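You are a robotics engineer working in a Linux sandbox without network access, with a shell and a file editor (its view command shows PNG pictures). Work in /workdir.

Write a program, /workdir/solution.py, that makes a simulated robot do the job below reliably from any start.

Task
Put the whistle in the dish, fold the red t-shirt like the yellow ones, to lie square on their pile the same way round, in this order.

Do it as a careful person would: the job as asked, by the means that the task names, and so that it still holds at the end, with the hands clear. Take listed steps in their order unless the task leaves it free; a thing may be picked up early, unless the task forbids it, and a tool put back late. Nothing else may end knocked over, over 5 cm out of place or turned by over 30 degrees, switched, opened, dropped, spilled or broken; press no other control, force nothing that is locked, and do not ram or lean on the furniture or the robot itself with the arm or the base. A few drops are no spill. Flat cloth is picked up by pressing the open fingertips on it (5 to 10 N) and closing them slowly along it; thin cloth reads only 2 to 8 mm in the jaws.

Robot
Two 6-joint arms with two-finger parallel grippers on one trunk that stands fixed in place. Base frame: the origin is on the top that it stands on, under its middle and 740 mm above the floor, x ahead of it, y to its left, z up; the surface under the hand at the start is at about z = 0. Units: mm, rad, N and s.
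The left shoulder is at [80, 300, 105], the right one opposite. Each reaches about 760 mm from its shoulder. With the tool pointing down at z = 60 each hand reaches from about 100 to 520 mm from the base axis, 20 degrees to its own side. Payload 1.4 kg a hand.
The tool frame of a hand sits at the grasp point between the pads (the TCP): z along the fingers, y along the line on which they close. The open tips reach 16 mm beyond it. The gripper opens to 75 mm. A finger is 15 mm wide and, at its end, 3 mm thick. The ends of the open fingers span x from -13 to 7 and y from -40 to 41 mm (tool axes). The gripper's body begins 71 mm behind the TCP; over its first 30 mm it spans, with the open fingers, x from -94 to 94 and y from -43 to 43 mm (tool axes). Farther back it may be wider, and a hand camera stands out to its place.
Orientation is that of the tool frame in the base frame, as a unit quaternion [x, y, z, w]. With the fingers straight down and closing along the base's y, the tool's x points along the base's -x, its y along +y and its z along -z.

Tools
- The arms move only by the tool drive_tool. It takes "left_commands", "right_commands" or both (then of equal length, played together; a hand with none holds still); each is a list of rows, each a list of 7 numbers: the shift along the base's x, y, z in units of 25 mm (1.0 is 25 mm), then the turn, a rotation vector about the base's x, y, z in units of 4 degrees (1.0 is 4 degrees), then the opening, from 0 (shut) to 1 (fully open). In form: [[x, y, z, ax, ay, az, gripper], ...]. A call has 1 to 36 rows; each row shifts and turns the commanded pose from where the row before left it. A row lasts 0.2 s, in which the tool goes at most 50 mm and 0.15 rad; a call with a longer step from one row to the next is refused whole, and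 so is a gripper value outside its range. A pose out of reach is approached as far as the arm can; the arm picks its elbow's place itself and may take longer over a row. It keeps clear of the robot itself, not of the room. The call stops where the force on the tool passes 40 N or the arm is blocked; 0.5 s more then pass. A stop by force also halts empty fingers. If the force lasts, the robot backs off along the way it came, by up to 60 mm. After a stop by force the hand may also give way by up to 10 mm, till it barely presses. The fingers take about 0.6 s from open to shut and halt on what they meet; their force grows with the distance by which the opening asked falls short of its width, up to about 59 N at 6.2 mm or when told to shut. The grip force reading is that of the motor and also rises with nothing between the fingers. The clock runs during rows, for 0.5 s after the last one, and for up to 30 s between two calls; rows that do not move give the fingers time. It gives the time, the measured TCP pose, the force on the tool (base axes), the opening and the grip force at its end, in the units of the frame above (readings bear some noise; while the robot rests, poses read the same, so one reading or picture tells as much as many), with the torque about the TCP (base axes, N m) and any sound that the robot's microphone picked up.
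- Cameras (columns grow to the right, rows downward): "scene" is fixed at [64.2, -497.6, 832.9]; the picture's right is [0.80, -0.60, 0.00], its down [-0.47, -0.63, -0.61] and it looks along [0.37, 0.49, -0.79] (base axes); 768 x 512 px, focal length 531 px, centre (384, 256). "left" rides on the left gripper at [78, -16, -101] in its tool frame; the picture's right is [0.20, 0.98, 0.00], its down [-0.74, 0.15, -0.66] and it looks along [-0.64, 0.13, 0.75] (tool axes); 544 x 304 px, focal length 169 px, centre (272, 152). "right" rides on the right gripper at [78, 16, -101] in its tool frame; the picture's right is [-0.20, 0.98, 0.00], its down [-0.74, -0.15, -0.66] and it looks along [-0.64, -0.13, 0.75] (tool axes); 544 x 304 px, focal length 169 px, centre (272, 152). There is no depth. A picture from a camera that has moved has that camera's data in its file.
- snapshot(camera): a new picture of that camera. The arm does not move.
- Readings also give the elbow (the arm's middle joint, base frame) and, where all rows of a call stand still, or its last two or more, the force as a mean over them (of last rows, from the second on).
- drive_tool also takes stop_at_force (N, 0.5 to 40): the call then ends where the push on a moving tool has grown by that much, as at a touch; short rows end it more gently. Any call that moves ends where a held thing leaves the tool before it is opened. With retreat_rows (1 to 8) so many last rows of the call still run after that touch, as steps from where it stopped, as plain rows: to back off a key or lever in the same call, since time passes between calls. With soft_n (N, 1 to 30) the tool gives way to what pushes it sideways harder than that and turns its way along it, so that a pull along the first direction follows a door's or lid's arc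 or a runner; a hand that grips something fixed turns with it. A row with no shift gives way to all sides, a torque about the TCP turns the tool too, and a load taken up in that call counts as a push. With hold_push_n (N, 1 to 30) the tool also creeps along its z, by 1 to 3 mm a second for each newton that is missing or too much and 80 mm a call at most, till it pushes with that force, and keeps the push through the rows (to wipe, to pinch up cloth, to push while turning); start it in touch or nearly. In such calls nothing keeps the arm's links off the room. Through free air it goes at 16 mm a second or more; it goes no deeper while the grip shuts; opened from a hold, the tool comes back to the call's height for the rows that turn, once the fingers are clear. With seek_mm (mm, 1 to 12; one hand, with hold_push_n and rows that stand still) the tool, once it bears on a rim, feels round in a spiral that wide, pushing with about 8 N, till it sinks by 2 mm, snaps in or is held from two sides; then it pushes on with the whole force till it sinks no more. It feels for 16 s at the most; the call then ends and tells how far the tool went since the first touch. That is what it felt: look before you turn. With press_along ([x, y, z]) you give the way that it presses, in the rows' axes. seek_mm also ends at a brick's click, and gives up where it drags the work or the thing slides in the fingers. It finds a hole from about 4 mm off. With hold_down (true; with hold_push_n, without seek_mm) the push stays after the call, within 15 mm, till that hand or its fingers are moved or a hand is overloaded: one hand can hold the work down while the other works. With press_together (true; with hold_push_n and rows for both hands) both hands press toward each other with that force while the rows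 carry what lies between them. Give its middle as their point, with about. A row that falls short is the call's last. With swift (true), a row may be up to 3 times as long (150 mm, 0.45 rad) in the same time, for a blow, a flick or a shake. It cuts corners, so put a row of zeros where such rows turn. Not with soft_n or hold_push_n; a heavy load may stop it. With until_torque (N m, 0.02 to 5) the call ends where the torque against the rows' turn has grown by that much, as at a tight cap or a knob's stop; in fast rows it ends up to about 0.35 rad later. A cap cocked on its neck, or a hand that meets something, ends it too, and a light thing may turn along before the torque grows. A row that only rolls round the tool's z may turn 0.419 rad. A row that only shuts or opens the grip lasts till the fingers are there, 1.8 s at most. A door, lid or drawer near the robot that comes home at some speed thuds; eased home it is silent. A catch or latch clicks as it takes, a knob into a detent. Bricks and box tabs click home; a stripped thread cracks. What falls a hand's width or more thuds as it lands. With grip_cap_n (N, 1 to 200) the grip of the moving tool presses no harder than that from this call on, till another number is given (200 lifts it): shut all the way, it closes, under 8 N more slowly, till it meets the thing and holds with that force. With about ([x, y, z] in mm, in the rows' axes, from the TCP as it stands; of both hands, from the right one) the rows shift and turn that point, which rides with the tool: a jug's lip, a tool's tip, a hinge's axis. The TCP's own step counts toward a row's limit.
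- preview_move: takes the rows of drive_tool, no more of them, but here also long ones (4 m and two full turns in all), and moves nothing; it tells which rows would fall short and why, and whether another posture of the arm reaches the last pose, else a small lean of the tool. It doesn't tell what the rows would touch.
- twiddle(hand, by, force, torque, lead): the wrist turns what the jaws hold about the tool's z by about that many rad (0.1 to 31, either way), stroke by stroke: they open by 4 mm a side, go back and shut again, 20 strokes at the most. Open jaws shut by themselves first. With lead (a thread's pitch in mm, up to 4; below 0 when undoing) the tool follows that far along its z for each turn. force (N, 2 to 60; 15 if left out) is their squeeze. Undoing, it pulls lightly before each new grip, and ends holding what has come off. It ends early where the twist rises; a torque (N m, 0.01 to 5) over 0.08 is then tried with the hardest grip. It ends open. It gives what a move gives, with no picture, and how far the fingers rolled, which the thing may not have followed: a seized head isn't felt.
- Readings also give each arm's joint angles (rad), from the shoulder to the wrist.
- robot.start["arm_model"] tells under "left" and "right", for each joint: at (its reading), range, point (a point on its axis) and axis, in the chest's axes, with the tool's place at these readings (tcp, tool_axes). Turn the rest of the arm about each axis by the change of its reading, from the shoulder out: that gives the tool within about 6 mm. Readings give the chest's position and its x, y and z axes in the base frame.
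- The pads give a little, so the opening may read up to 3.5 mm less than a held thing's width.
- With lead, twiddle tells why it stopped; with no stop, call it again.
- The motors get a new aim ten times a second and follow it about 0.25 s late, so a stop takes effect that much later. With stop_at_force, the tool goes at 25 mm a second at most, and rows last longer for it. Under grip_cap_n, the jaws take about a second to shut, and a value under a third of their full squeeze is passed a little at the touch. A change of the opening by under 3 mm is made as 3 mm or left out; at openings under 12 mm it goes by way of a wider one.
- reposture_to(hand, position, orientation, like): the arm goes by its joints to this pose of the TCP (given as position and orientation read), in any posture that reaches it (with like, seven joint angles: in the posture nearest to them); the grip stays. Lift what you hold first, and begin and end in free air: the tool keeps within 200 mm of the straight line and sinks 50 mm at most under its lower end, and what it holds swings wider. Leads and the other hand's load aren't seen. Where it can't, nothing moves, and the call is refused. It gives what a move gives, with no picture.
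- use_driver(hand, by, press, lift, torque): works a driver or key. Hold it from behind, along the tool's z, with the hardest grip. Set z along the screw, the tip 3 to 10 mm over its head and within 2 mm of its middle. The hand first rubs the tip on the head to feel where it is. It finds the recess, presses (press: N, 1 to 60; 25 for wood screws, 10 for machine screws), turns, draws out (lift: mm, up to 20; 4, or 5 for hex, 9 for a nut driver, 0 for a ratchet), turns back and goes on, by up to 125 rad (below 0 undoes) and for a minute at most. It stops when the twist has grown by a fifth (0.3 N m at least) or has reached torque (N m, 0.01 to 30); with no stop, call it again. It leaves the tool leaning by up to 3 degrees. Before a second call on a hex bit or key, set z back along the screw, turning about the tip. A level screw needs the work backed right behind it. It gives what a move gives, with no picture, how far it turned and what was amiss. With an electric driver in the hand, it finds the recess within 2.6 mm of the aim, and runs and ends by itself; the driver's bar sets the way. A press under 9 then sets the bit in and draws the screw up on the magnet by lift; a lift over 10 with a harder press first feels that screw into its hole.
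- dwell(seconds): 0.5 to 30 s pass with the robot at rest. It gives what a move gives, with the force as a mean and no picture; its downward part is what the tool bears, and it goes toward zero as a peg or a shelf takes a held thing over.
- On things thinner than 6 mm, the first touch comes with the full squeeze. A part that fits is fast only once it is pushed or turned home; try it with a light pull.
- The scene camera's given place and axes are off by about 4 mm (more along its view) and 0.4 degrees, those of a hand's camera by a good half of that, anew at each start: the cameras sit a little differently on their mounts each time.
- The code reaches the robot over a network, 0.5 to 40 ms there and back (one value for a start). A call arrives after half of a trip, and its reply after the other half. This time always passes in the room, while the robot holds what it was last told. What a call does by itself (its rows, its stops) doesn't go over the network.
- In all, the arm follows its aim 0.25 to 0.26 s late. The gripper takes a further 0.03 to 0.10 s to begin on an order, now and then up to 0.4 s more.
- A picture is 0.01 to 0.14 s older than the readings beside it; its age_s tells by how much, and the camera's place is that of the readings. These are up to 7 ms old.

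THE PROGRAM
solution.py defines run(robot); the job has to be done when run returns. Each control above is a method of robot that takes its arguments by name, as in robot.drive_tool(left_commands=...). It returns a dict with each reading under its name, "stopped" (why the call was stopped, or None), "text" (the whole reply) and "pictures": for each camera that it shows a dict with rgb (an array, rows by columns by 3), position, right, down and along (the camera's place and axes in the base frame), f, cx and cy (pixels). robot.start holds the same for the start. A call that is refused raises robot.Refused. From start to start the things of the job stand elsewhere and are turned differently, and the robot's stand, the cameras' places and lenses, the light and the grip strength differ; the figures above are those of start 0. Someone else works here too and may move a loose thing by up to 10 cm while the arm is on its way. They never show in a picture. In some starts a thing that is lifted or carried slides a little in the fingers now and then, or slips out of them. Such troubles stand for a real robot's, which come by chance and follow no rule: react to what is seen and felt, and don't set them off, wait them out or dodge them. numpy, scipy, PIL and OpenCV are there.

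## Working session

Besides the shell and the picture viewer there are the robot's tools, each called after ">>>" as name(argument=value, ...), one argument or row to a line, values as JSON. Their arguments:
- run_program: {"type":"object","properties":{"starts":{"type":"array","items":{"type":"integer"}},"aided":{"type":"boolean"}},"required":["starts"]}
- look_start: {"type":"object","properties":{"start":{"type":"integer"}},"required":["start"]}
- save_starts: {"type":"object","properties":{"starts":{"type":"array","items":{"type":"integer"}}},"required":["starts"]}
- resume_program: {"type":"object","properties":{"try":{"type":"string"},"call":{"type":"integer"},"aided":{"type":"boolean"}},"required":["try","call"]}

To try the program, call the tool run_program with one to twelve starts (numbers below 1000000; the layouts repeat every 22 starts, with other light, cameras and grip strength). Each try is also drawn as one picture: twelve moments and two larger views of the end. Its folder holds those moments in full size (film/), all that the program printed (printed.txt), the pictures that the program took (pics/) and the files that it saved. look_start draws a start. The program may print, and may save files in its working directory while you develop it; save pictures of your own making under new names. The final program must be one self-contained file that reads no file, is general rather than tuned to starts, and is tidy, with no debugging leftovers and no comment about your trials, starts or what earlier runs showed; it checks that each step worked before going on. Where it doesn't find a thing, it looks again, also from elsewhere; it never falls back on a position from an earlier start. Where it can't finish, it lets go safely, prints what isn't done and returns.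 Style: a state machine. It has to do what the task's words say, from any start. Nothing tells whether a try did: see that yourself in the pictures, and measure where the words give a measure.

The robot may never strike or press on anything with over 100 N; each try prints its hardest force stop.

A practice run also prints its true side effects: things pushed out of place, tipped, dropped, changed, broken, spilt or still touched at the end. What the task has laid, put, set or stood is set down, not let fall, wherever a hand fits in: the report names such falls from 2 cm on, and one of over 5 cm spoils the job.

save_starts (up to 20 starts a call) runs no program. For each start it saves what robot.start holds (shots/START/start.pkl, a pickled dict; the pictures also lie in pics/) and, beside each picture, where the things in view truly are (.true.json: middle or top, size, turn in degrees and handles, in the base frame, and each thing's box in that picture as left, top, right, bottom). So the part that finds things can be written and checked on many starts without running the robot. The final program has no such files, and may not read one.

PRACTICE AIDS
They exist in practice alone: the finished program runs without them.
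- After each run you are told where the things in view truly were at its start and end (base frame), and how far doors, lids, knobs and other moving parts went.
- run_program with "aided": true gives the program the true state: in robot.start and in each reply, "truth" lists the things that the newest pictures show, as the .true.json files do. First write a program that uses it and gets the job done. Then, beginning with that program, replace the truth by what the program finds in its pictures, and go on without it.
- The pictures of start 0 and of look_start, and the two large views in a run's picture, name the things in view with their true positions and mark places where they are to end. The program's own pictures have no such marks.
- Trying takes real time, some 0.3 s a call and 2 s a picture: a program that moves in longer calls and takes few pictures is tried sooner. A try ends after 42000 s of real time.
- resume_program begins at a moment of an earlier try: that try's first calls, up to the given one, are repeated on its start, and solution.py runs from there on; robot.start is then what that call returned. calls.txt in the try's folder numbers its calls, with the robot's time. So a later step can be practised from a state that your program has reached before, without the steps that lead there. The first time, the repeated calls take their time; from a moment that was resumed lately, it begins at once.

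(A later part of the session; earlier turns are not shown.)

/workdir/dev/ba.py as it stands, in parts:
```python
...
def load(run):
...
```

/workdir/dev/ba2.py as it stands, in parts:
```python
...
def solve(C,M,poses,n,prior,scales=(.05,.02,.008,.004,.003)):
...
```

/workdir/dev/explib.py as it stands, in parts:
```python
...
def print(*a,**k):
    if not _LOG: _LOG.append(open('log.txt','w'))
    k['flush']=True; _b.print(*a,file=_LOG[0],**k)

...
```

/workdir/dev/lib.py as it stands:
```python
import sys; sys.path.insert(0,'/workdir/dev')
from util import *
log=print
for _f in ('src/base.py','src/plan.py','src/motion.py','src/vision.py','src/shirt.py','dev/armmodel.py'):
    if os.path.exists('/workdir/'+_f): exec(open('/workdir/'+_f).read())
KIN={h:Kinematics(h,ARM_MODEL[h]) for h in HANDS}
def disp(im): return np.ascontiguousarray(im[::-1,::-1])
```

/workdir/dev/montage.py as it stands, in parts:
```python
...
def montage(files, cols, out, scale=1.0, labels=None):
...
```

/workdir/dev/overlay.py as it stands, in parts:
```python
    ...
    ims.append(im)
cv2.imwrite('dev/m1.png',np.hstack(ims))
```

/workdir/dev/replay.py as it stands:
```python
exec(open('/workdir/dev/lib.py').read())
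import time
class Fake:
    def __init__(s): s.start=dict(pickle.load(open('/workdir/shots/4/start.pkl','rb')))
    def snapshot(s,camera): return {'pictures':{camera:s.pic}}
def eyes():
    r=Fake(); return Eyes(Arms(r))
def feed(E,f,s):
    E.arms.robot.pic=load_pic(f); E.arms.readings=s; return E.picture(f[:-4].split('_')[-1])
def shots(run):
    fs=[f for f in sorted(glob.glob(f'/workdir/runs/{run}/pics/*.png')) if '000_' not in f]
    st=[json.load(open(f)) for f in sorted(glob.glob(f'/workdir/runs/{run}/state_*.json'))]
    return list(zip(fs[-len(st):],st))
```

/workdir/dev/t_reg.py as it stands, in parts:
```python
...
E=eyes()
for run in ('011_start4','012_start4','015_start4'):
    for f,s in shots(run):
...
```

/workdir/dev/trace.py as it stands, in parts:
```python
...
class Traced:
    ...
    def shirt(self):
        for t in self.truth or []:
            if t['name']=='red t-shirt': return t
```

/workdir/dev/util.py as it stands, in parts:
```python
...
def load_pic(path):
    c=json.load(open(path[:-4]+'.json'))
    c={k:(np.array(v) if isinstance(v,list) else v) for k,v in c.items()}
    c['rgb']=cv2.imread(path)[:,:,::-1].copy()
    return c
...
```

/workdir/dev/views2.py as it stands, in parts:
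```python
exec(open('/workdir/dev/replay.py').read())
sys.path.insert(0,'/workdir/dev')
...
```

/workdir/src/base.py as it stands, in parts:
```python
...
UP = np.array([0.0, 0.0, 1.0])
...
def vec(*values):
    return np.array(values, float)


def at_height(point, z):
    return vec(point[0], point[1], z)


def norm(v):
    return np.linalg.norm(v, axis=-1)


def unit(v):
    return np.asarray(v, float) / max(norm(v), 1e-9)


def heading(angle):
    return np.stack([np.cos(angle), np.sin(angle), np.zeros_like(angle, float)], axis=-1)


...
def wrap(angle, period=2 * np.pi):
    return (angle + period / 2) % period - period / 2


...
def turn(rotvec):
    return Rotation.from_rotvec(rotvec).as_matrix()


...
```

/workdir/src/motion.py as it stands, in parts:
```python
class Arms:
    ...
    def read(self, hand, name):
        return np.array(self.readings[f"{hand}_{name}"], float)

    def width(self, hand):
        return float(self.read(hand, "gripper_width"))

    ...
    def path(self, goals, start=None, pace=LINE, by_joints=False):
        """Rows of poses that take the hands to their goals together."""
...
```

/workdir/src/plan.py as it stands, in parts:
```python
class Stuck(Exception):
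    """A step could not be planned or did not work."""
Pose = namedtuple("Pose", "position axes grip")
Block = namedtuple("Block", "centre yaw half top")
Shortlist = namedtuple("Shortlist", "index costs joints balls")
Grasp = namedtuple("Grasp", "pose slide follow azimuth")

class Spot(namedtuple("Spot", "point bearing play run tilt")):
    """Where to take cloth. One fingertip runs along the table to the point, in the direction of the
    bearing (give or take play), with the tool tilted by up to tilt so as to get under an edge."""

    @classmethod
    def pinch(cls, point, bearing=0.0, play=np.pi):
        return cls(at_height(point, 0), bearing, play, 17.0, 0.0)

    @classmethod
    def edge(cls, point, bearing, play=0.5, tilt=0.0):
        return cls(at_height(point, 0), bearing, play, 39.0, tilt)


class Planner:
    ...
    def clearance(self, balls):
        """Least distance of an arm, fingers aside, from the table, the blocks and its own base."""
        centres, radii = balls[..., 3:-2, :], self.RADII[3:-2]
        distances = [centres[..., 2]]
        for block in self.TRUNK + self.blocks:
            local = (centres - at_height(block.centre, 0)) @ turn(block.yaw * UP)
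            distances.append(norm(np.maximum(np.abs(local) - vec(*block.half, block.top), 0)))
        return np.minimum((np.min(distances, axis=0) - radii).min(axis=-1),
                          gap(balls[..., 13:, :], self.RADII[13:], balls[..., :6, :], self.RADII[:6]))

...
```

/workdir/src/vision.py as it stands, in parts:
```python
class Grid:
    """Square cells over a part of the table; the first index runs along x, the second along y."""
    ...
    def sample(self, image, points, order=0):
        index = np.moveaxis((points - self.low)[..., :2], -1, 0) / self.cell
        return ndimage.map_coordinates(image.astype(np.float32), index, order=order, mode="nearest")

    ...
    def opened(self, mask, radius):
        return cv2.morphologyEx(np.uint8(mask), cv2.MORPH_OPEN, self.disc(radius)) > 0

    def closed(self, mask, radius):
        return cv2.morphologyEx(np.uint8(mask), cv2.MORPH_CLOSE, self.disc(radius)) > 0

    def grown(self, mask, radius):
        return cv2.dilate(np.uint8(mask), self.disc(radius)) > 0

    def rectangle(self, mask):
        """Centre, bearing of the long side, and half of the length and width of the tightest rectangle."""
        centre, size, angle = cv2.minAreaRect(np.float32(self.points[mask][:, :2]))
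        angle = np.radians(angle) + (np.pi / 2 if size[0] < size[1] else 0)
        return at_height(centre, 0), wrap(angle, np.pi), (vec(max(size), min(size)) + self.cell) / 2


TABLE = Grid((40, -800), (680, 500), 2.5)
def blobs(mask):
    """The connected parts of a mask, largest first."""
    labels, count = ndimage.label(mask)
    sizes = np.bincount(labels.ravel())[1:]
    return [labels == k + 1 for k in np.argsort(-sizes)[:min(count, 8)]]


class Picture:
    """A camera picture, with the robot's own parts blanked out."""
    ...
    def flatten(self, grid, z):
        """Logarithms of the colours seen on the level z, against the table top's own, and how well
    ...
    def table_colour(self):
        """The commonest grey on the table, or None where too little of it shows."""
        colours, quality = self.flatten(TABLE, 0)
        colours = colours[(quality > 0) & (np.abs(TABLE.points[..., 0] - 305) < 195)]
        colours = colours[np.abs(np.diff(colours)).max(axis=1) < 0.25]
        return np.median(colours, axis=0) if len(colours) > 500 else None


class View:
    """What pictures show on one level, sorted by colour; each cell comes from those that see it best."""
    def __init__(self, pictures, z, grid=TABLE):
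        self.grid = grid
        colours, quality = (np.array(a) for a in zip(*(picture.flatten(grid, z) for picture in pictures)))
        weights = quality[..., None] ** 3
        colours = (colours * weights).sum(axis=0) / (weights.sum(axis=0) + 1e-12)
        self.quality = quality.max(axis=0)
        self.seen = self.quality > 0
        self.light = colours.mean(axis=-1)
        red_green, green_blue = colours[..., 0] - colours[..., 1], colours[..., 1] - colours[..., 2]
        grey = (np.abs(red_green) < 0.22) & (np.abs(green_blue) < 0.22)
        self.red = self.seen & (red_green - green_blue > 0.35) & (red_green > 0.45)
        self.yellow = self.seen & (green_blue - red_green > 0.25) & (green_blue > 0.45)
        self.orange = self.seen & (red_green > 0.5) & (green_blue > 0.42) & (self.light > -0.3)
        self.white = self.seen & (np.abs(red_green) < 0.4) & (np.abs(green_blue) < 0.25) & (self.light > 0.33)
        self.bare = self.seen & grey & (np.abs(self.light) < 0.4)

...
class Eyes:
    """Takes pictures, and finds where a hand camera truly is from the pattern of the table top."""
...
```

```bash
cd /workdir; for r in 011 012 015 028; do echo == $r; grep -v snap runs/${r}_start4/log.txt | cut -c1-130; done; echo; grep -v snap runs/029_start4/log.txt | cut -c1-130;  tail -8 runs/029_start4/solution.py; tail -5 runs/028_start4/solution.py; tail -5 runs/011_start4/solution.py
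```

```text
== 011
plan left [ 262. -138.   20.] (np.float64(0.25), np.float64(254.0))
plan right [ 180. -418.   20.] (np.float64(0.11), np.float64(254.0))
[1] w2 t37.6 | l [267, -135, 85] F[-2, 3, -2] w37.8 g0 | r [180, -410, 81] F[1, 0, 1] w37.4 g0 
[4] w8 t39.2 | l [261, -134, 27] F[0, -1, 0] w37.8 g0 | r [180, -422, 26] F[1, 0, 0] w37.4 g0 
[5] w99 t46.9 | l [258, -133, 25] F[0, -1, 7] w3.8 g36 | r [186, -424, 24] F[0, 0, 7] w3.1 g57 
[8] w139 t49.4 | l [393, -38, 396] F[0, 0, 0] w3.2 g58 | r [385, -311, 402] F[-1, 1, -2] w3.0 g58  right hand out of reach, approa
[9] w148 t50.1 | l [395, -24, 398] F[2, -2, 3] w3.2 g58 | r [386, -321, 401] F[0, 1, 2] w3.0 g58 
[10] w158 t50.8 | l [397, -13, 398] F[2, -1, 2] w3.2 g58 | r [383, -332, 402] F[0, 1, 1] w3.0 g58 
[11] w168 t51.5 | l [398, -1, 399] F[2, -2, 2] w3.2 g58 | r [385, -344, 400] F[0, 1, -3] w3.0 g58 
[12] w179 t52.3 | l [398, 4, 399] F[1, -4, 2] w3.2 g58 | r [386, -350, 400] F[1, 3, 1] w3.0 g58 
[14] w236 t56.0 | l [209, 1, 38] F[1, -5, 0] w3.0 g58 | r [210, -346, 35] F[2, 2, 0] w2.9 g58 
[16] w245 t57.0 | l [206, 9, 40] F[0, 0, 0] w34.0 g0 | r [208, -351, 34] F[0, 0, 0] w33.8 g0 
[17] w253 t58.1 | l [205, 16, 107] F[1, 0, -1] w34.0 g0 | r [207, -350, 105] F[-1, 0, -1] w33.8 g0 
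[18] w255 t60.8 | l [202, 511, 442] F[0, -1, 1] w38.0 g0 | r [196, -512, 444] F[0, 0, -2] w37.9 g0 
[20] w256 t61.9 | l [201, 512, 442] F[0, -1, -1] w38.0 g0 | r [196, -512, 444] F[1, 0, -2] w37.9 g0 
== 012
relay 0.8218224800590781 {'left': np.float64(-0.7384842547562398), 'right': np.float64(0.04691390864120848)}
[1] w2 t64.2 | l [412, 29, 95] F[0, 0, -1] w38.0 g0 | r [209, 17, 89] F[0, 1, 0] w37.9 g0 
[4] w9 t66.0 | l [436, 22, 24] F[0, 0, 1] w38.0 g0 | r [221, 7, 22] F[0, 1, 2] w37.9 g0 
[5] w119 t78.1 | l [435, 20, 20] F[0, -1, 8] w2.3 g32 | r [220, 6, 22] F[0, 0, 7] w2.3 g22 
[8] w146 t81.4 | l [408, -29, 436] F[4, -2, 2] w2.3 g32 | r [404, -232, 442] F[0, 0, 0] w2.3 g23 
[9] w151 t82.3 | l [407, -18, 436] F[0, -1, -1] w2.3 g32 | r [404, -242, 443] F[1, 1, 1] w2.3 g22 
[10] w156 t83.0 | l [406, -6, 437] F[1, -2, 3] w2.3 g32 | r [404, -253, 444] F[0, 2, 2] w2.3 g22 
[12] w185 t86.8 | l [168, -15, 35] F[2, -2, 1] w2.2 g32 | r [174, -244, 39] F[1, 1, 1] w2.2 g22 
[13] w192 t87.9 | l [166, -11, 34] F[0, 0, -1] w34.2 g0 | r [172, -246, 38] F[1, 0, 1] w34.2 g0 
[14] w196 t89.0 | l [164, -4, 105] F[-1, 1, -1] w34.2 g0 | r [165, -253, 109] F[0, 0, -1] w34.2 g0 
[15] w198 t91.5 | l [205, 508, 452] F[1, 0, -3] w37.2 g0 | r [198, -518, 448] F[0, 1, 1] w37.2 g0 
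[17] w200 t92.5 | l [204, 508, 453] F[-1, -2, -2] w37.2 g0 | r [197, -518, 448] F[1, 1, -1] w37.2 g0 
== 015
relay 0.3234888130031378 {'left': np.float64(4.71238898038469), 'right': np.float64(4.71238898038469)}
[1] w2 t64.5 | l [398, 29, 95] F[-4, 3, -2] w38.0 g0 | r [403, -336, 89] F[1, -1, 1] w37.9 g0 
[4] w10 t66.0 | l [410, 19, 25] F[0, 0, 1] w38.0 g0 | r [409, -337, 22] F[0, 0, 2] w37.9 g0 
[5] w123 t73.4 | l [409, 19, 19] F[1, -2, 7] w3.0 g58 | r [409, -336, 21] F[0, -1, 8] w2.3 g28 
[8] w155 t75.5 | l [401, 12, 382] F[-1, 1, -3] w3.0 g58 | r [401, -332, 400] F[0, 0, -2] w2.3 g28 
[9] w162 t76.3 | l [398, 22, 386] F[2, -3, 3] w3.0 g58 | r [399, -342, 399] F[-1, 1, -2] w2.3 g28 
[10] w171 t77.0 | l [398, 32, 385] F[1, -2, 2] w3.0 g58 | r [398, -352, 398] F[1, 2, 1] w2.3 g28 
[11] w178 t77.7 | l [397, 40, 387] F[2, -3, 3] w3.0 g58 | r [396, -358, 398] F[0, 2, 0] w2.3 g28 
[13] w232 t81.5 | l [183, 31, 35] F[1, -4, 0] w3.0 g58 | r [181, -359, 33] F[2, 3, 2] w2.3 g28 
[14] w244 t82.4 | l [181, 43, 35] F[0, -2, 0] w34.0 g0 | r [182, -364, 32] F[1, 0, 0] w33.4 g0 
[15] w250 t83.6 | l [179, 49, 107] F[0, 0, -1] w34.0 g0 | r [192, -370, 105] F[-1, 0, -2] w33.4 g0 
[16] w253 t86.1 | l [197, 513, 448] F[0, 0, -1] w38.0 g0 | r [198, -519, 447] F[0, 1, -3] w37.3 g0 
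[18] w254 t87.1 | l [197, 513, 448] F[1, 0, -2] w38.0 g0 | r [199, -519, 447] F[0, 0, -1] w37.3 g0 
== 028
[1] w2 t64.5 | l [398, 27, 96] F[1, 0, 0] w34.0 g0 | r [396, -366, 100] F[0, -1, 0] w37.9 g0 
[2] w5 t66.2 | l [407, 23, 24] F[-1, 0, 0] w34.0 g0 | r [403, -364, 33] F[-1, -1, 4] w37.8 g0 
[3] w25 t69.4 | l [407, 23, 19] F[-2, 0, 5] w2.8 g58 | r [405, -336, 23] F[-2, 1, 5] w3.4 g20 
[4] w32 t70.3 | l [403, 31, 58] F[-1, 0, -2] w2.8 g58 | r [400, -340, 63] F[1, 0, -1] w3.2 g20 
[5] w43 t72.0 | l [406, 28, 382] F[-1, -1, -1] w2.8 g58 | r [400, -348, 383] F[-1, 2, -2] w3.1 g19 
[7] w70 t76.1 | l [178, 30, 41] F[1, -2, 1] w2.6 g58 | r [185, -345, 43] F[1, 0, 0] w3.0 g18 
[8] w75 t77.0 | l [177, 31, 41] F[0, -2, 0] w22.6 g0 | r [185, -345, 43] F[0, 0, 0] w23.0 g0 
[9] w79 t78.1 | l [174, 40, 110] F[1, 2, -2] w22.6 g0 | r [190, -372, 100] F[0, -1, -1] w23.0 g0 
[10] w81 t80.8 | l [197, 515, 445] F[-1, 0, 1] w37.6 g0 | r [201, -514, 446] F[-1, 0, -3] w38.0 g0 
[12] w83 t81.8 | l [197, 515, 445] F[0, 0, -2] w37.6 g0 | r [200, -514, 446] F[0, 0, -2] w38.0 g0 

page 1.0273717744582482 {'left': np.float64(-1.3089969389957472), 'right': np.float64(-1.5707963267948966)}
[1] w2 t84.5 | l [489, -60, 96] F[-4, 2, -1] w37.6 g0 | r [417, -341, 92] F[-1, 0, 0] w38.0 g0 
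[2] w8 t86.3 | l [484, -56, 27] F[1, -1, 5] w37.6 g0 | r [415, -339, 20] F[0, 0, 3] w37.9 g0 
[3] w67 t94.6 | l [488, -63, 25] F[-2, 0, 5] w2.8 g41 | r [415, -338, 19] F[0, -2, 8] w2.3 g58 
[4] w79 t96.1 | l [464, -49, 54] F[-4, 4, -1] w2.8 g41 | r [408, -337, 45] F[3, -1, 0] w2.3 g58 
[5] w98 t98.6 | l [271, -57, 33] F[0, -1, 2] w2.8 g42 | r [321, -346, 34] F[0, 1, 1] w2.3 g58 
[6] w129 t104.2 | l [271, -56, 32] F[0, 0, 1] w22.7 g0 | r [322, -346, 35] F[1, 0, 0] w22.3 g0 
[7] w136 t105.3 | l [251, -51, 88] F[1, 1, -2] w22.8 g0 | r [299, -343, 96] F[1, 1, 0] w22.3 g0 
[8] w143 t107.8 | l [194, 515, 450] F[0, -1, -2] w37.8 g0 | r [198, -516, 450] F[1, 0, -2] w37.3 g0 
[10] w144 t108.9 | l [194, 515, 450] F[0, -1, -2] w37.8 g0 | r [197, -516, 450] F[0, 0, -2] w37.3 g0 
    P={h:arc(a[h],b[h],(.42 if h=='left' else .5)*norm(a[h]-b[h]),30,n=n,z0=24) for h in HANDS}
    stops=[tipped(A,{h:P[h][k] for h in HANDS},az,vec(0,-tip*min(1,k/(n-1)),0)) for k in range(1,n+1)]
    A.play(A.path(stops[0]),slack=80); A.move(*stops[1:],pace=(35,.14))
    let_go(A,HANDS); park(A); A.robot.snapshot(camera='scene')
def run(robot):
    robot,A=setup(robot)
    turn_page(A,(485,-60),(428,-338),368)
    robot.dwell(seconds=.5)
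    A.play(rows); let_go(A,HANDS); park(A); A.robot.snapshot(camera='scene')
def run(robot):
    robot,A=setup(robot)
    fliplay(A,(403,24),(403,-356),335,180)
    robot.dwell(seconds=.5)
    release(A,HANDS); park(A); A.robot.snapshot(camera='scene')
def run(robot):
    robot=Traced(robot); A=Arms(robot)
    relay(A,(262,-138),(180,-418),-170,345,205)
    robot.dwell(seconds=.5)
```

```bash
cd /workdir; cat > src/shirt.py <<'E'


class Cloth:
    """The red shirt as it lies on the table."""

    def __init__(self, view):
        parts = blobs(TABLE.closed(TABLE.opened(view.red, 3), 5))
        if not parts or parts[0].sum() * TABLE.cell ** 2 < 8000:
            raise Stuck("the red shirt is not in sight")
        near = TABLE.grown(parts[0], 30)
        red = np.any([part for part in parts if (part & near).any()], axis=0)
        white = view.white & TABLE.closed(red, 75)
        self.mask = ndimage.binary_fill_holes(TABLE.closed(red | white, 5))
        self.print = self.mask & view.white
        self.points = TABLE.points[self.mask]
        self.centre = self.points.mean(axis=0)
        self.area = len(self.points) * TABLE.cell ** 2
        self.face_up = self.print.sum() * TABLE.cell ** 2 > 900
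        self.depth = cv2.GaussianBlur(TABLE.depth(self.mask), (0, 0), 1.5)
        slope = -np.stack(np.gradient(self.depth), axis=-1)
        self.normals = slope / (norm(slope)[..., None] + 1e-6)
        rim = TABLE.grown(self.mask, 8) & ~self.mask
        self.hidden = (rim & ~view.seen).sum() / rim.sum()

    def extreme(self, outward, near=None, radius=50):
        """The cloth's farthest point in a direction, or the farthest one near a given point."""
        points = self.points
        if near is not None:
            distances = norm(points - near)
            points = points[distances < max(radius, distances.min() + 15)]
        reach = points @ outward
        return points[reach > reach.max() - 3].mean(axis=0)

    def nearest_edge(self, point):
        rim = TABLE.points[np.abs(self.depth) < TABLE.cell]
        return rim[norm(rim - point).argmin()]

    def inward(self, point):
        return unit(self.points[norm(self.points - point) < 60].mean(axis=0) - point)

    def ends(self):
        """The two points that lie farthest apart, the left one first."""
        ways = heading(np.radians(np.arange(0, 180, 5)))
        way = ways[np.ptp(self.points @ ways.T, axis=0).argmax()]
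        return self.extreme(way), self.extreme(-way)


def trace(corners, step):
    """Evenly spaced points round a counter-clockwise polygon, and the outward normals there."""
    points, normals = [], []
    for a, b in zip(corners, np.roll(corners, -1, axis=0)):
        count = max(round(norm(b - a) / step), 1)
        points += [a + (b - a) * (k + 0.5) / count for k in range(count)]
        normals += [np.cross(unit(b - a), UP)] * count
    return np.array(points), np.array(normals)


class Fit:
    """A t-shirt's cutting pattern, bent so as to follow the cloth's outline.

    In the pattern u runs across the shirt and v from the hem to the collar; seen from above with
    the collar ahead, u runs to the right."""

    HEM, TIP, SHOULDER, NECK = vec(150, 0, 0), vec(248, 310, 0), vec(128, 388, 0), vec(56, 427, 0)
    HALF = np.array([HEM, (155, 245, 0), (198, 232, 0), TIP, SHOULDER, NECK])
    CORNERS = np.vstack([HALF, [(0, 412, 0)], HALF[::-1] * (-1, 1, 1)])
    PRINT = np.array([(-75, 215, 0), (75, 215, 0), (75, 300, 0), (0, 340, 0), (-75, 300, 0)], float)
    MIDDLE = vec(0, 220, 0)
    STEP = 12.0
    OUTLINE, NORMALS = trace(CORNERS, STEP)
    KNOTS = np.array([(u, v, 0) for u in range(-240, 241, 120) for v in range(0, 441, 110)])

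    def __init__(self, cloth, middle, angle):
        self.cloth, self.middle, self.angle = cloth, middle, angle
        self.rotation = turn((angle - np.pi / 2) * UP)
        basis = self.basis(self.OUTLINE)
        self.bend = np.zeros((basis.shape[1], 2))
        for spread in (30, 30, 22, 22, 16, 16, 12, 12):
            depth, normals, agree = self.compare()
            weights = agree / (1 + (depth / np.where(depth > 0, 2 * spread, spread)) ** 2) ** 2 / 8 ** 2
            rows = (basis[:, :, None] * normals[:, None, :]).reshape(len(basis), -1)
            wanted = depth + rows @ self.bend.ravel()
            self.bend = np.linalg.solve((rows.T * weights) @ rows + np.eye(rows.shape[1]),
                                        (rows.T * weights) @ wanted).reshape(-1, 2)
        depth, _, agree = self.compare()
        self.matched = agree * np.exp(-(depth / 9) ** 2)
        self.spill = (cloth.mask & ~TABLE.grown(self.region(self.CORNERS), 8)).sum() * TABLE.cell ** 2
        self.cover = cloth.area / (self.region(self.CORNERS).sum() * TABLE.cell ** 2)
        zone = self.region(self.PRINT)
        self.print_in, self.print_out = ((cloth.print & part).sum() * TABLE.cell ** 2 for part in (zone, ~zone))
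        self.score = (self.matched.sum() * self.STEP - self.spill / 20 - 6 * (self.bend ** 2).sum()
                      + (self.print_in - self.print_out) / 25)

    @classmethod
    def best(cls, cloth):
        """Try the stiff pattern in all places and turns, and bend the most promising ones."""
        cell, half, found = 4 * TABLE.cell, 32, []
        edge = np.exp(-(cloth.depth / 22) ** 2)[..., None] * cloth.normals
        image = np.float32(np.dstack([edge, cloth.mask, cloth.print]))
        image = np.pad(cv2.blur(image, (4, 4))[::4, ::4], ((half, half), (half, half), (0, 0)))
        for angle in np.radians(np.arange(0, 360, 6)):
            rotation = turn((angle - np.pi / 2) * UP)

            def cells(points):
                return np.int32(((points - cls.MIDDLE) @ rotation.T)[:, :2] / cell + half + 0.5)

            layers = np.zeros((4, 2 * half + 1, 2 * half + 1), np.float32)
            layers[(slice(2), *cells(cls.OUTLINE).T)] = cls.STEP * (cls.NORMALS @ rotation.T)[:, :2].T
            cv2.fillPoly(layers[2], [cells(cls.CORNERS)[:, ::-1]], cell ** 2 / 40)
            cv2.fillPoly(layers[3], [cells(cls.PRINT)[:, ::-1]], cell ** 2 / 20)
            _, score, _, at = cv2.minMaxLoc(cv2.matchTemplate(image, np.dstack(layers), cv2.TM_CCORR))
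            found.append((score, TABLE.low + cell * vec(at[1], at[0], 0), angle))
        scores = np.array([f[0] for f in found])
        peaks = np.flatnonzero(scores == ndimage.maximum_filter1d(scores, 3, mode="wrap"))
        return max((cls(cloth, *found[k][1:]) for k in peaks[np.argsort(-scores[peaks])[:10]]), key=lambda f: f.score)

    def basis(self, points):
        bumps = np.exp(-(norm(points[..., None, :] - self.KNOTS) / 130) ** 2)
        return np.concatenate([10 * bumps, 0.06 * (points - self.MIDDLE)[..., :2], 30 + 0 * points[..., :1]], axis=-1)

    def place(self, points):
        """Where points of the pattern lie on the table."""
        return self.middle + (points - self.MIDDLE) @ self.rotation.T + self.basis(points) @ self.bend @ np.eye(2, 3)

    def region(self, corners):
        cells = np.int32((self.place(trace(corners, 10)[0]) - TABLE.low)[:, 1::-1] / TABLE.cell + 0.5)
        return cv2.fillPoly(np.zeros(self.cloth.mask.shape, np.uint8), [cells], 1) > 0

    def compare(self):
        """For the pattern's outline: how deep in the cloth, the cloth's normal, and how well they agree."""
        points = self.place(self.OUTLINE)
        normals = np.stack([TABLE.sample(self.cloth.normals[..., k], points, 1) for k in (0, 1)], axis=-1)
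        cosine = (normals * (self.NORMALS @ self.rotation.T)[:, :2]).sum(axis=-1)
        return TABLE.sample(self.cloth.depth, points, 1), normals, np.clip((cosine - 0.6) / 0.25, 0, 1)

    def support(self, point, radius=90):
        """The share of the pattern's outline round one of its points that the cloth follows."""
        return self.matched[norm(self.OUTLINE - point) < radius].mean()
E
cat > dev/draw.py <<'E'
def px(p): return np.int32(np.round(np.stack([TABLE.points.shape[1]-1-(p[...,1]-TABLE.low[1])/TABLE.cell,TABLE.points.shape[0]-1-(p[...,0]-TABLE.low[0])/TABLE.cell],-1)))
def paint(pics,z=6):
    C,Q=(np.array(a) for a in zip(*(p.flatten(TABLE,z) for p in pics))); W=Q[...,None]**3
    c=(C*W).sum(0)/(W.sum(0)+1e-12); im=np.clip(np.exp(c)*125-8,0,255)*(Q.max(0)>0)[...,None]
    return disp(np.uint8(im)[...,::-1])
def draw_fit(im,F):
    for p,m in zip(px(F.place(F.OUTLINE)),F.matched): cv2.circle(im,p.tolist(),1,(0,255,0) if m>.5 else (255,128,0),-1)
    return im
def crop(im,y0=-660,y1=180): 
    return im[24:240,int((500-y1)/2.5):int((500-y0)/2.5)]
E
cat > /tmp/t3.py <<'E'
exec(open('/workdir/dev/replay.py').read()); exec(open('/workdir/dev/draw.py').read())
ims=[];lab=[]
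fs=sorted(glob.glob('runs/005*/pics/*scene.png'))[-1:]
fs=[sorted(glob.glob(f'runs/{r}/pics/*scene.png'))[-1] for r in ['005_start4','005_start20','005_start27']+[os.path.basename(d) for d in sorted(glob.glob('runs/006*'))]+['011_start4','012_start4','015_start4','028_start4']]+['runs/008_start4/pics/050_scene.png']
for f in fs:
    p=Picture(load_pic(f),Eyes.POLE,Eyes.POLE_RADII); p.neutral=p.table_colour()
    im=paint([p]); t=time.time()
    try:
        c=Cloth(View([p],6)); F=Fit.best(c); draw_fit(im,F)
        print(f[5:16],round(F.score),'m',round(F.matched.sum()*12),'spill',round(F.spill),'cov',round(F.cover,2),'bend',round((F.bend**2).sum(),1),'pr',round(F.print_in),round(F.print_out),'hid',round(c.hidden,2),round(time.time()-t,2))
    except Stuck as e: print(f,e)
    ims.append(crop(im)); lab.append(f[5:16].replace('_start','.'))
montage(ims,4,'dev/m1.png',1.15,lab)
E
python3 /tmp/t3.py
```

```text
005_start4/ 549 m 762 spill 550 cov 0.86 bend 30.9 pr 0 0 hid 0.07 0.34
runs/005_start20/pics/026_scene.png the red shirt is not in sight
005_start27 272 m 442 spill 0 cov 0.46 bend 28.3 pr 0 0 hid 0.13 0.33
006_start16 475 m 663 spill 25 cov 0.44 bend 31.2 pr 0 0 hid 0.0 0.33
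006_start20 412 m 616 spill 2356 cov 0.41 bend 14.5 pr 0 0 hid 0.09 0.33
006_start21 441 m 934 spill 12 cov 0.88 bend 82.1 pr 0 0 hid 0.0 0.34
006_start22 365 m 392 spill 150 cov 0.21 bend 3.2 pr 0 0 hid 0.38 0.34
006_start24 482 m 599 spill 225 cov 0.44 bend 17.6 pr 0 0 hid 0.0 0.33
006_start27 1049 m 1214 spill 44 cov 0.97 bend 27.2 pr 0 0 hid 0.0 0.33
006_start28 602 m 815 spill 0 cov 0.64 bend 35.5 pr 0 0 hid 0.0 0.33
006_start29 338 m 364 spill 6 cov 0.33 bend 11.2 pr 2888 1856 hid 0.0 0.34
006_start37 977 m 1155 spill 188 cov 0.97 bend 45.5 pr 2606 0 hid 0.04 0.34
006_start39 1436 m 1377 spill 12 cov 0.98 bend 13.1 pr 3462 0 hid 0.04 0.34
006_start4/ 1423 m 1356 spill 19 cov 0.98 bend 24.8 pr 5406 0 hid 0.0 0.32
006_start8/ 501 m 681 spill 12 cov 0.51 bend 30.0 pr 0 0 hid 0.0 0.31
011_start4/ 1537 m 1306 spill 0 cov 0.95 bend 8.8 pr 7181 100 hid 0.0 0.31
012_start4/ 1383 m 1219 spill 44 cov 0.97 bend 16.7 pr 6731 75 hid 0.0 0.33
015_start4/ 1074 m 1171 spill 25 cov 0.91 bend 16.1 pr 0 0 hid 0.0 0.32
028_start4/ 1214 m 1269 spill 69 cov 0.91 bend 8.7 pr 0 0 hid 0.0 0.33
008_start4/ 923 m 1125 spill 169 cov 0.96 bend 38.0 pr 856 6 hid 0.0 0.32
```

View /workdir/dev/m1.png

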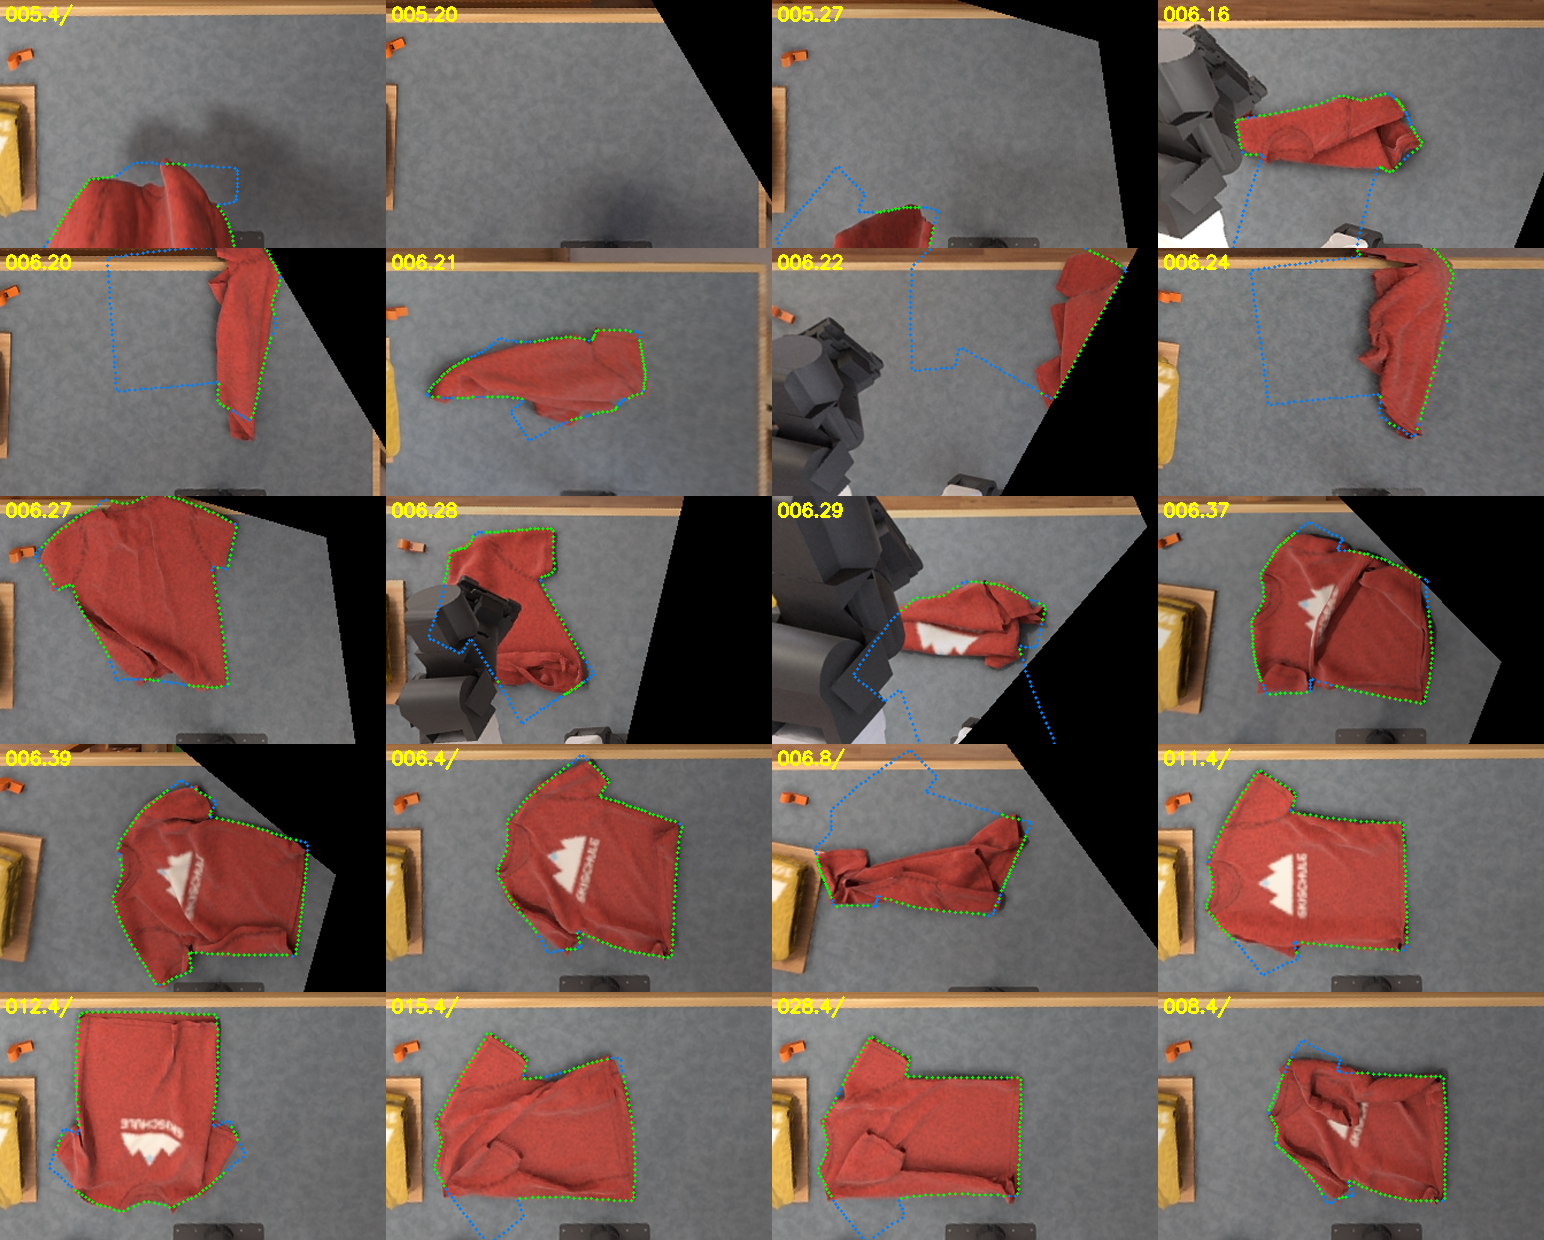

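```bash
cd /workdir; cat > /tmp/t4.py <<'E'
exec(open('/workdir/dev/replay.py').read()); exec(open('/workdir/dev/draw.py').read())
ims=[]
G=Grid((120,-40),(620,420),1.6)
for i in (0,1,2,3,4,8,9,11,13,20,21,23,26,30,33,37):
    s=pickle.load(open(f'shots/{i}/start.pkl','rb')); E=eyes(); E.arms.readings=s
    p=feed(E,f'shots/{i}/pics/000_scene.png',s)
    v=View([p],15,G); c,q=p.flatten(G,15)
    im=np.uint8(np.clip(np.exp(c)*110-8,0,255))[...,::-1].copy(); im[q==0]//=3
    for m,col in ((v.orange,(255,0,255)),(v.white,(255,0,0)),(v.yellow,(0,255,0))):
        cs,_=cv2.findContours(np.uint8(m),cv2.RETR_LIST,cv2.CHAIN_APPROX_NONE); cv2.drawContours(im,cs,-1,col,1)
    ims.append(disp(im))
montage(ims,4,'dev/m1.png',1.2,list(range(16)))
E
python3 /tmp/t4.py
```

```text
(no output)
```

View /workdir/dev/m1.png

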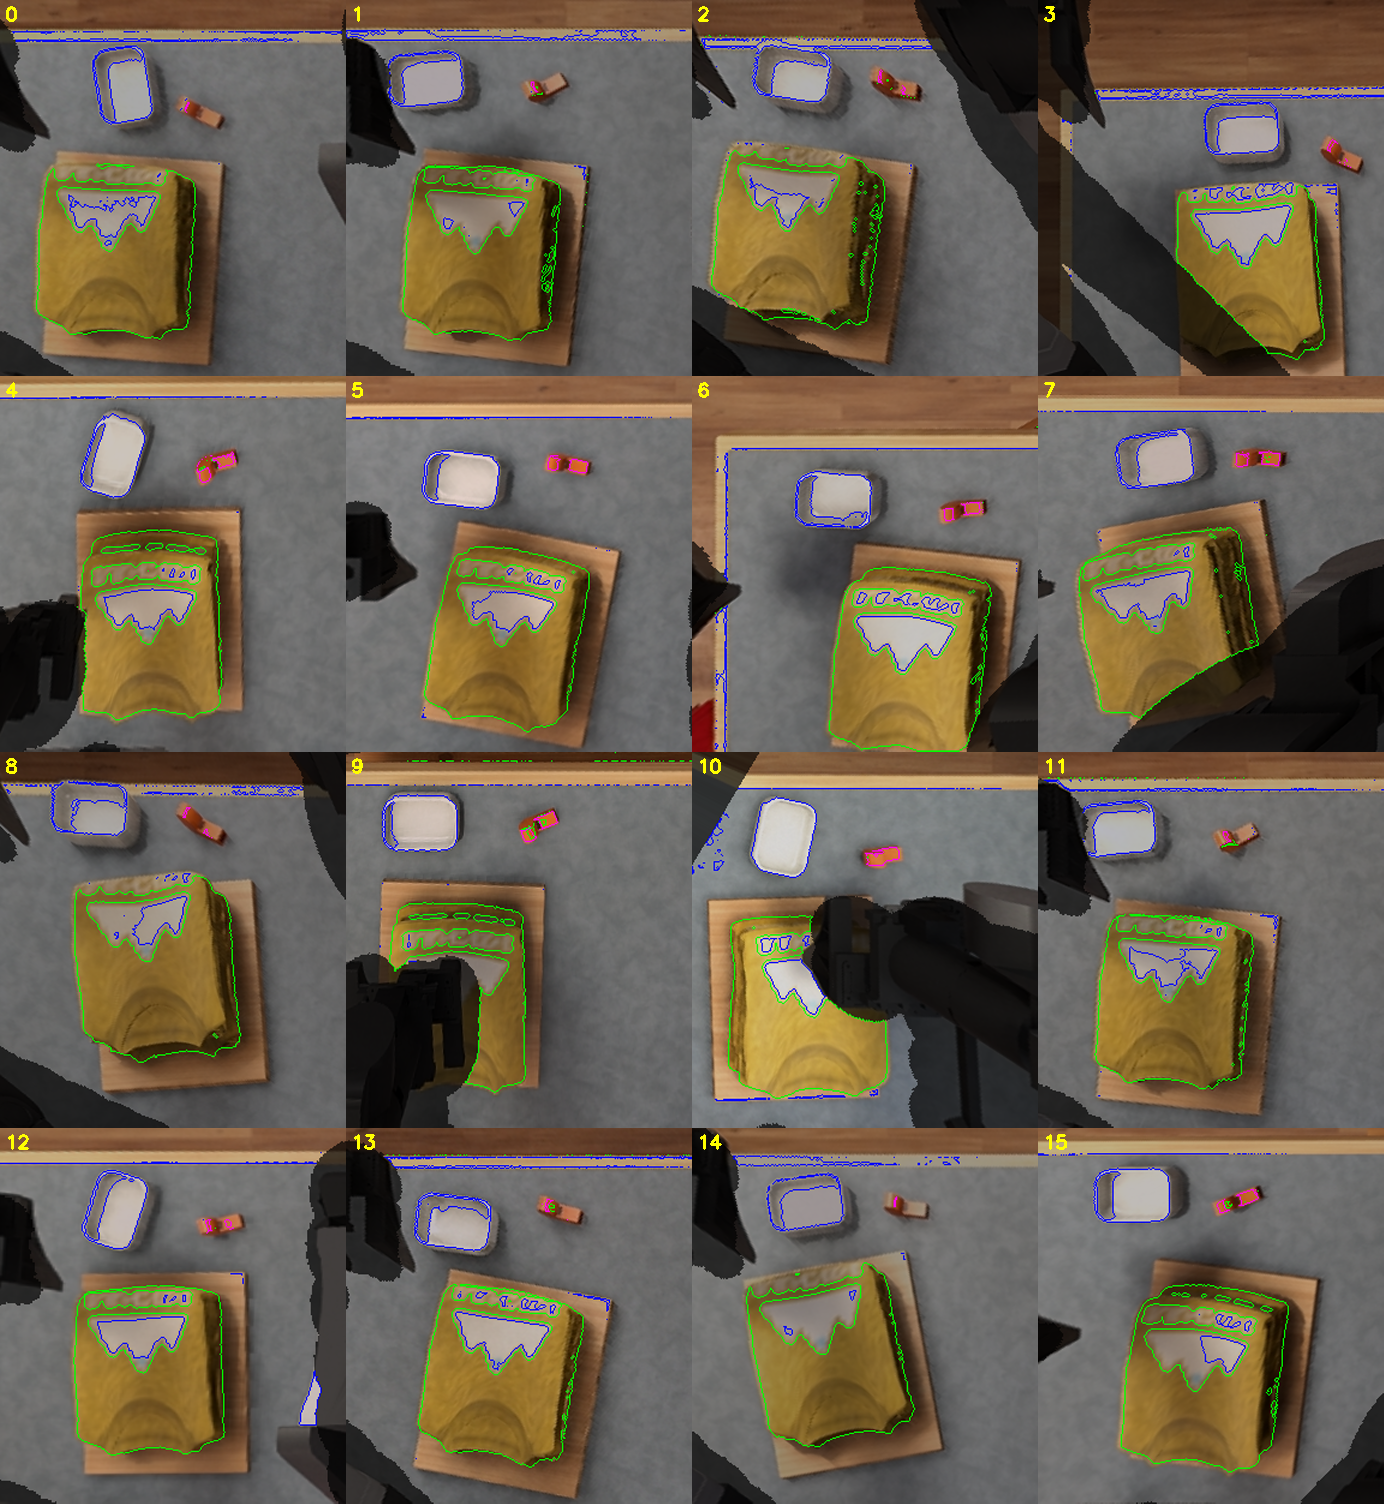

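```bash
cd /workdir; python3 - <<'E'
s=open('src/vision.py').read()
a=s.index('        self.orange ='); b=s.index('        self.bare =')
s=s[:a]+'''        self.warmth = self.seen * np.minimum(red_green + green_blue, 4 * np.minimum(red_green, green_blue + 0.05))
        self.whiteness = self.seen * (self.light - np.abs(red_green) / 2 - np.abs(green_blue))
'''+s[b:]
s=s.replace('''        return at_height(centre, 0), wrap(angle, np.pi), (vec(max(size), min(size)) + self.cell) / 2
''','''        return Block(at_height(centre, 0), wrap(angle, np.pi), (vec(max(size), min(size)) + self.cell) / 2, 0.0)

    def hull(self, mask):
        cells = np.int32(np.argwhere(mask)[:, ::-1])
        return cv2.fillConvexPoly(np.zeros(mask.shape, np.uint8), cv2.convexHull(cells), 1) > 0
''').replace('''"""Centre, bearing of the long side, and half of the length and width of the tightest rectangle."""''','''"""The tightest rectangle round a mask, with the bearing of its long side."""''')
open('src/vision.py','w').write(s)
s=open('src/plan.py').read()
s=s.replace('''Block = namedtuple("Block", "centre yaw half top")
''','')
s=s.replace('''class Spot(''','''class Block(namedtuple("Block", "centre yaw half top")):
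    """An upright box on the table; half holds half of its length, which runs along yaw, and of its width."""

    def local(self, points):
        return (points - self.centre) @ turn(self.yaw * UP)

    def holds(self, points, margin=0.0):
        return (np.abs(self.local(points)[..., :2]) < self.half + margin).all(axis=-1)

    def corners(self):
        return self.centre + np.array([(1, 1, 0), (-1, 1, 0), (-1, -1, 0), (1, -1, 0)]) * vec(*self.half, 0) @ turn(-self.yaw * UP)


class Spot(''')
s=s.replace('''            local = (centres - at_height(block.centre, 0)) @ turn(block.yaw * UP)
            distances.append(norm(np.maximum(np.abs(local) - vec(*block.half, block.top), 0)))''','''            distances.append(norm(np.maximum(np.abs(block.local(centres)) - vec(*block.half, block.top), 0)))''')
open('src/plan.py','w').write(s)
s=open('src/shirt.py').read()
s=s.replace('''        white = view.white & TABLE.closed(red, 75)
        self.mask = ndimage.binary_fill_holes(TABLE.closed(red | white, 5))
        self.print = self.mask & view.white
''','''        white = (view.whiteness > 0.2) & TABLE.closed(red, 75)
        self.mask = ndimage.binary_fill_holes(TABLE.closed(red | white, 5))
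        self.print = TABLE.opened(self.mask & ~red & (view.light > np.median(view.light[red]) + 0.45), 3)
''')
open('src/shirt.py','w').write(s)
E
cat > src/things.py <<'E'


WHISTLE_HALF, DISH_HALF, PILE_HALF = vec(27, 11), vec(51, 36), vec(115, 95)
WHISTLE_TOP, DISH_TOP, PILE_TOP = 22.0, 18.0, 50.0


def find_box(strength, levels, half, limit):
    """The patch that stands out in strength and comes nearest to a rectangle of this size, or None."""
    best, area = None, 4 * half.prod() / TABLE.cell ** 2
    for level in levels:
        labels, _ = ndimage.label(strength > level, np.ones((3, 3)))
        sizes = np.bincount(labels.ravel())
        for label in np.flatnonzero((sizes > 0.3 * area) & (sizes < 2 * area)):
            patch = labels == label
            box, hull = TABLE.rectangle(patch), TABLE.hull(patch)
            around = TABLE.grown(hull, 12) & ~TABLE.grown(hull, 5)
            misfit = (np.abs(box.half - half).sum() + 30 * max(0.85 - hull.sum() * TABLE.cell ** 2 / (4 * box.half.prod()), 0)
                      + 25 * (strength[around] > level - 0.08).mean())
            if misfit < limit:
                best, limit = box, misfit
    return best


def find_whistle(pictures):
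    view = View(pictures, WHISTLE_TOP / 2)
    cloth = TABLE.grown(TABLE.opened(view.red | view.yellow, 20), 12)
    box = find_box(np.where(cloth, 9, view.warmth), np.arange(0.25, 1.3, 0.1), WHISTLE_HALF, 17)
    return box and box._replace(top=WHISTLE_TOP)


def find_dish(pictures):
    view = View(pictures, DISH_TOP - 2)
    cloth = TABLE.closed(TABLE.opened(view.red | view.yellow, 15), 60)
    box = find_box(view.whiteness * ~cloth, np.arange(0.08, 0.6, 0.05), DISH_HALF, 20)
    return box and box._replace(top=DISH_TOP)


def find_pile(pictures):
    """The yellow pile, with its yaw pointing from the collar to the fold, or None."""
    views = [View(pictures, z) for z in (PILE_TOP - 4, 14)]
    parts = [blobs(TABLE.closed(TABLE.opened(view.yellow, 4), 15)) for view in views]
    if not all(parts):
        return None
    footprint = TABLE.hull(parts[0][0]) & TABLE.hull(parts[1][0])
    if not footprint.any():
        return None
    box = TABLE.rectangle(footprint)
    printed = box.holds(TABLE.points, -20) & views[0].seen & ~views[0].yellow
    if np.abs(box.half - PILE_HALF).max() > 14 or not printed.any():
        return None
    return box._replace(yaw=wrap(box.yaw + np.pi * (box.local(TABLE.points[printed])[:, 0].mean() < 0)), top=PILE_TOP)


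def front_edge(pictures):
    """How far ahead the table top reaches."""
    bare = blobs(TABLE.opened(View(pictures, 0).bare, 8))
    return np.percentile(TABLE.points[bare[0]][:, 0], 99.5) + 12
E
sed -i "s#'src/shirt.py'#'src/things.py','src/shirt.py'#" dev/lib.py
cat > /tmp/t5.py <<'E'
exec(open('/workdir/dev/replay.py').read()); exec(open('/workdir/dev/draw.py').read())
def err(b,t,off=0,per=np.pi):
    if t is None: return '?'.ljust(20)
    if b is None: return 'NONE'.ljust(20)
    d=b.centre[:2]-t['centre'][:2]
    return f"{d[0]:3.0f},{d[1]:3.0f} {np.degrees(wrap(b.yaw-np.radians(t['yaw']+off),per)):3.0f}d {2*b.half[0]:3.0f}x{2*b.half[1]:3.0f}".ljust(20)
for i in range(40):
    s=pickle.load(open(f'shots/{i}/start.pkl','rb')); E=eyes(); E.arms.readings=s
    T=json.load(open(f'shots/{i}/pics/000_scene.true.json'))['things']; d={}
    for t in T:
        if 'centre' in t: d.setdefault(t['name'],t)
    p=feed(E,f'shots/{i}/pics/000_scene.png',s); P=[p]; t0=time.time()
    print(f'{i:2}',err(find_whistle(P),d.get('whistle')),err(find_dish(P),d.get('dish')),err(find_pile(P),d.get('folded yellow t-shirt'),-90,2*np.pi),round(front_edge(P)),round(time.time()-t0,1))
E
python3 /tmp/t5.py
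```

```text
 0  -2,  4  -5d  65x 21   2,  8  -1d 103x 74  -5,  7   1d 216x177 584 0.2
 1  -7,  0 -28d  60x 28   0,  6  -0d 103x 74  -1,  4   2d 223x174 587 0.2
 2  -6, -7 -18d  66x 24   1, -1   1d 104x 73  -4, -2  -0d 207x176 582 0.2
 3 -23,  5 -14d  57x 27 -17,  7  -2d 100x 70 -21,  6   2d 206x173 517 0.2
 4  13,  3  20d  58x 28   6,  4  -0d 103x 71  20,  3  -1d 210x172 592 0.2
 5  -2, -2  -8d  58x 25   0, -0   1d 100x 71  -1,  0   0d 212x165 597 0.2
 6  -6,  5  -4d  62x 23  -4,  8  -1d 102x 72  -8,  6   2d 218x173 580 0.2
 7   5,  1 -16d  55x 27   9, -2   1d 102x 72   4, -2   1d 208x172 592 0.2
 8  -9, -5   7d  58x 21  -9, -1  -0d 102x 75  -3, -2   2d 221x173 574 0.2
 9  -5,  4  10d  53x 23  -8,  8   0d 103x 73  -2,  6   0d 220x175 527 0.2
10  -9, -5 -18d  41x 26  -6,-16   0d 101x 71  -7,-16   1d 208x168 582 0.2
11  -3,  2  11d  58x 20  -4,  4   0d 104x 73   1,  6  -2d 218x178 580 0.2
12  -2, -0 -21d  60x 30   4,  4   1d 102x 73  -1,  2   1d 209x174 584 0.1
13   3, -1 -10d  67x 24  11,  6   1d 104x 73   3,  6   1d 204x177 602 0.2
14  -2,-15 -18d  56x 28   3, -9   0d 101x 72  -2,-11   3d 212x172 584 0.2
15 -37,-849  70d  60x 20 -16,  5  -1d 100x 72 -17,  3   1d 208x175 567 0.2
16 -13, -4 -12d  62x 23 -10, -2  -1d 103x 72 -10, -3   1d 210x168 574 0.2
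17  -5, -9  -4d  62x 22  -4, -8   1d  98x 70  -4, -8   1d 212x170 580 0.2
18  -8,-13 -28d  52x 22   0, -5   1d 102x 72  -1, -6  -1d 215x170 582 0.2
19   7,-15  -9d  56x 22   8,-10   2d 102x 72   6,-10   3d 212x172 592 0.2
20  -5, -0   5d  54x 29  -6,  1   0d 100x 72   2, -2   2d 215x170 577 0.2
21  -4, -2   0d  50x 25  -3, -6   1d 102x 74   0, -3  -2d 217x185 580 0.2
22  -1,  1  -3d  55x 17   2,  7  -1d 102x 73  -2,  6   1d 215x175 584 0.2
23  -4,  2 -28d  58x 28   4,  1  -0d  95x 73  -0,  4   2d 216x174 587 0.2
24   2,  1   9d  50x 22   0, -2   1d 103x 73   9, 11  -0d 219x171 582 0.2
25 111,-266 -43d  57x 23  -1, -3   1d 102x 71  -7, -3   1d 205x174 534 0.2
26   2, -5 -10d  54x 21   5,  1  -1d 102x 71   4, -1  -1d 218x170 587 0.2
27   9, -4  13d  58x 27   5, -2  -1d 101x 72  14, -4   0d 212x168 587 0.2
28   8,-12  -9d  62x 24  12,-11  -0d 102x 72  10, -9   1d 215x172 594 0.1
29  -3, -4 -12d  58x 27  -1,  0   1d 102x 72  -4, -2   1d 210x168 590 0.2
30   0,  6  -8d  62x 24   4, 10  -0d 102x 72  -2,  9   2d 213x176 587 0.1
31  -4,-10  -4d  55x 30  -0, -9   1d 100x 69  -4, -6   0d 208x173 530 0.2
32  -3, -1 -35d  55x 28   8,  2   3d 101x 73  -0, -2   1d 206x175 597 0.2
33   3,  6 -11d  62x 29   8, 10   1d 103x 73   0,  7   1d 210x174 604 0.1
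34  -6,  3 -37d  52x 27   6,  8   5d 102x 75  -0,  7   1d 212x175 587 0.2
35  -3, -1  -1d  63x 20  -1,  4   4d 102x 72  -4,  1   2d 211x174 582 0.1
36 -10,  4 -27d  55x 25  -2, 14   0d 101x 73  -7, 13  -0d 216x171 582 0.1
37   9, -5   1d  60x 17   7,  3  -1d 100x 72  18, -2  -0d 214x173 592 0.2
38   2, -5 -32d  65x 25  11, -3   2d 103x 70   6, -6   1d 202x167 592 0.2
39   1,  1  18d  62x 31  -1,  7   1d 102x 75   8,  4   0d 214x174 580 0.2
```

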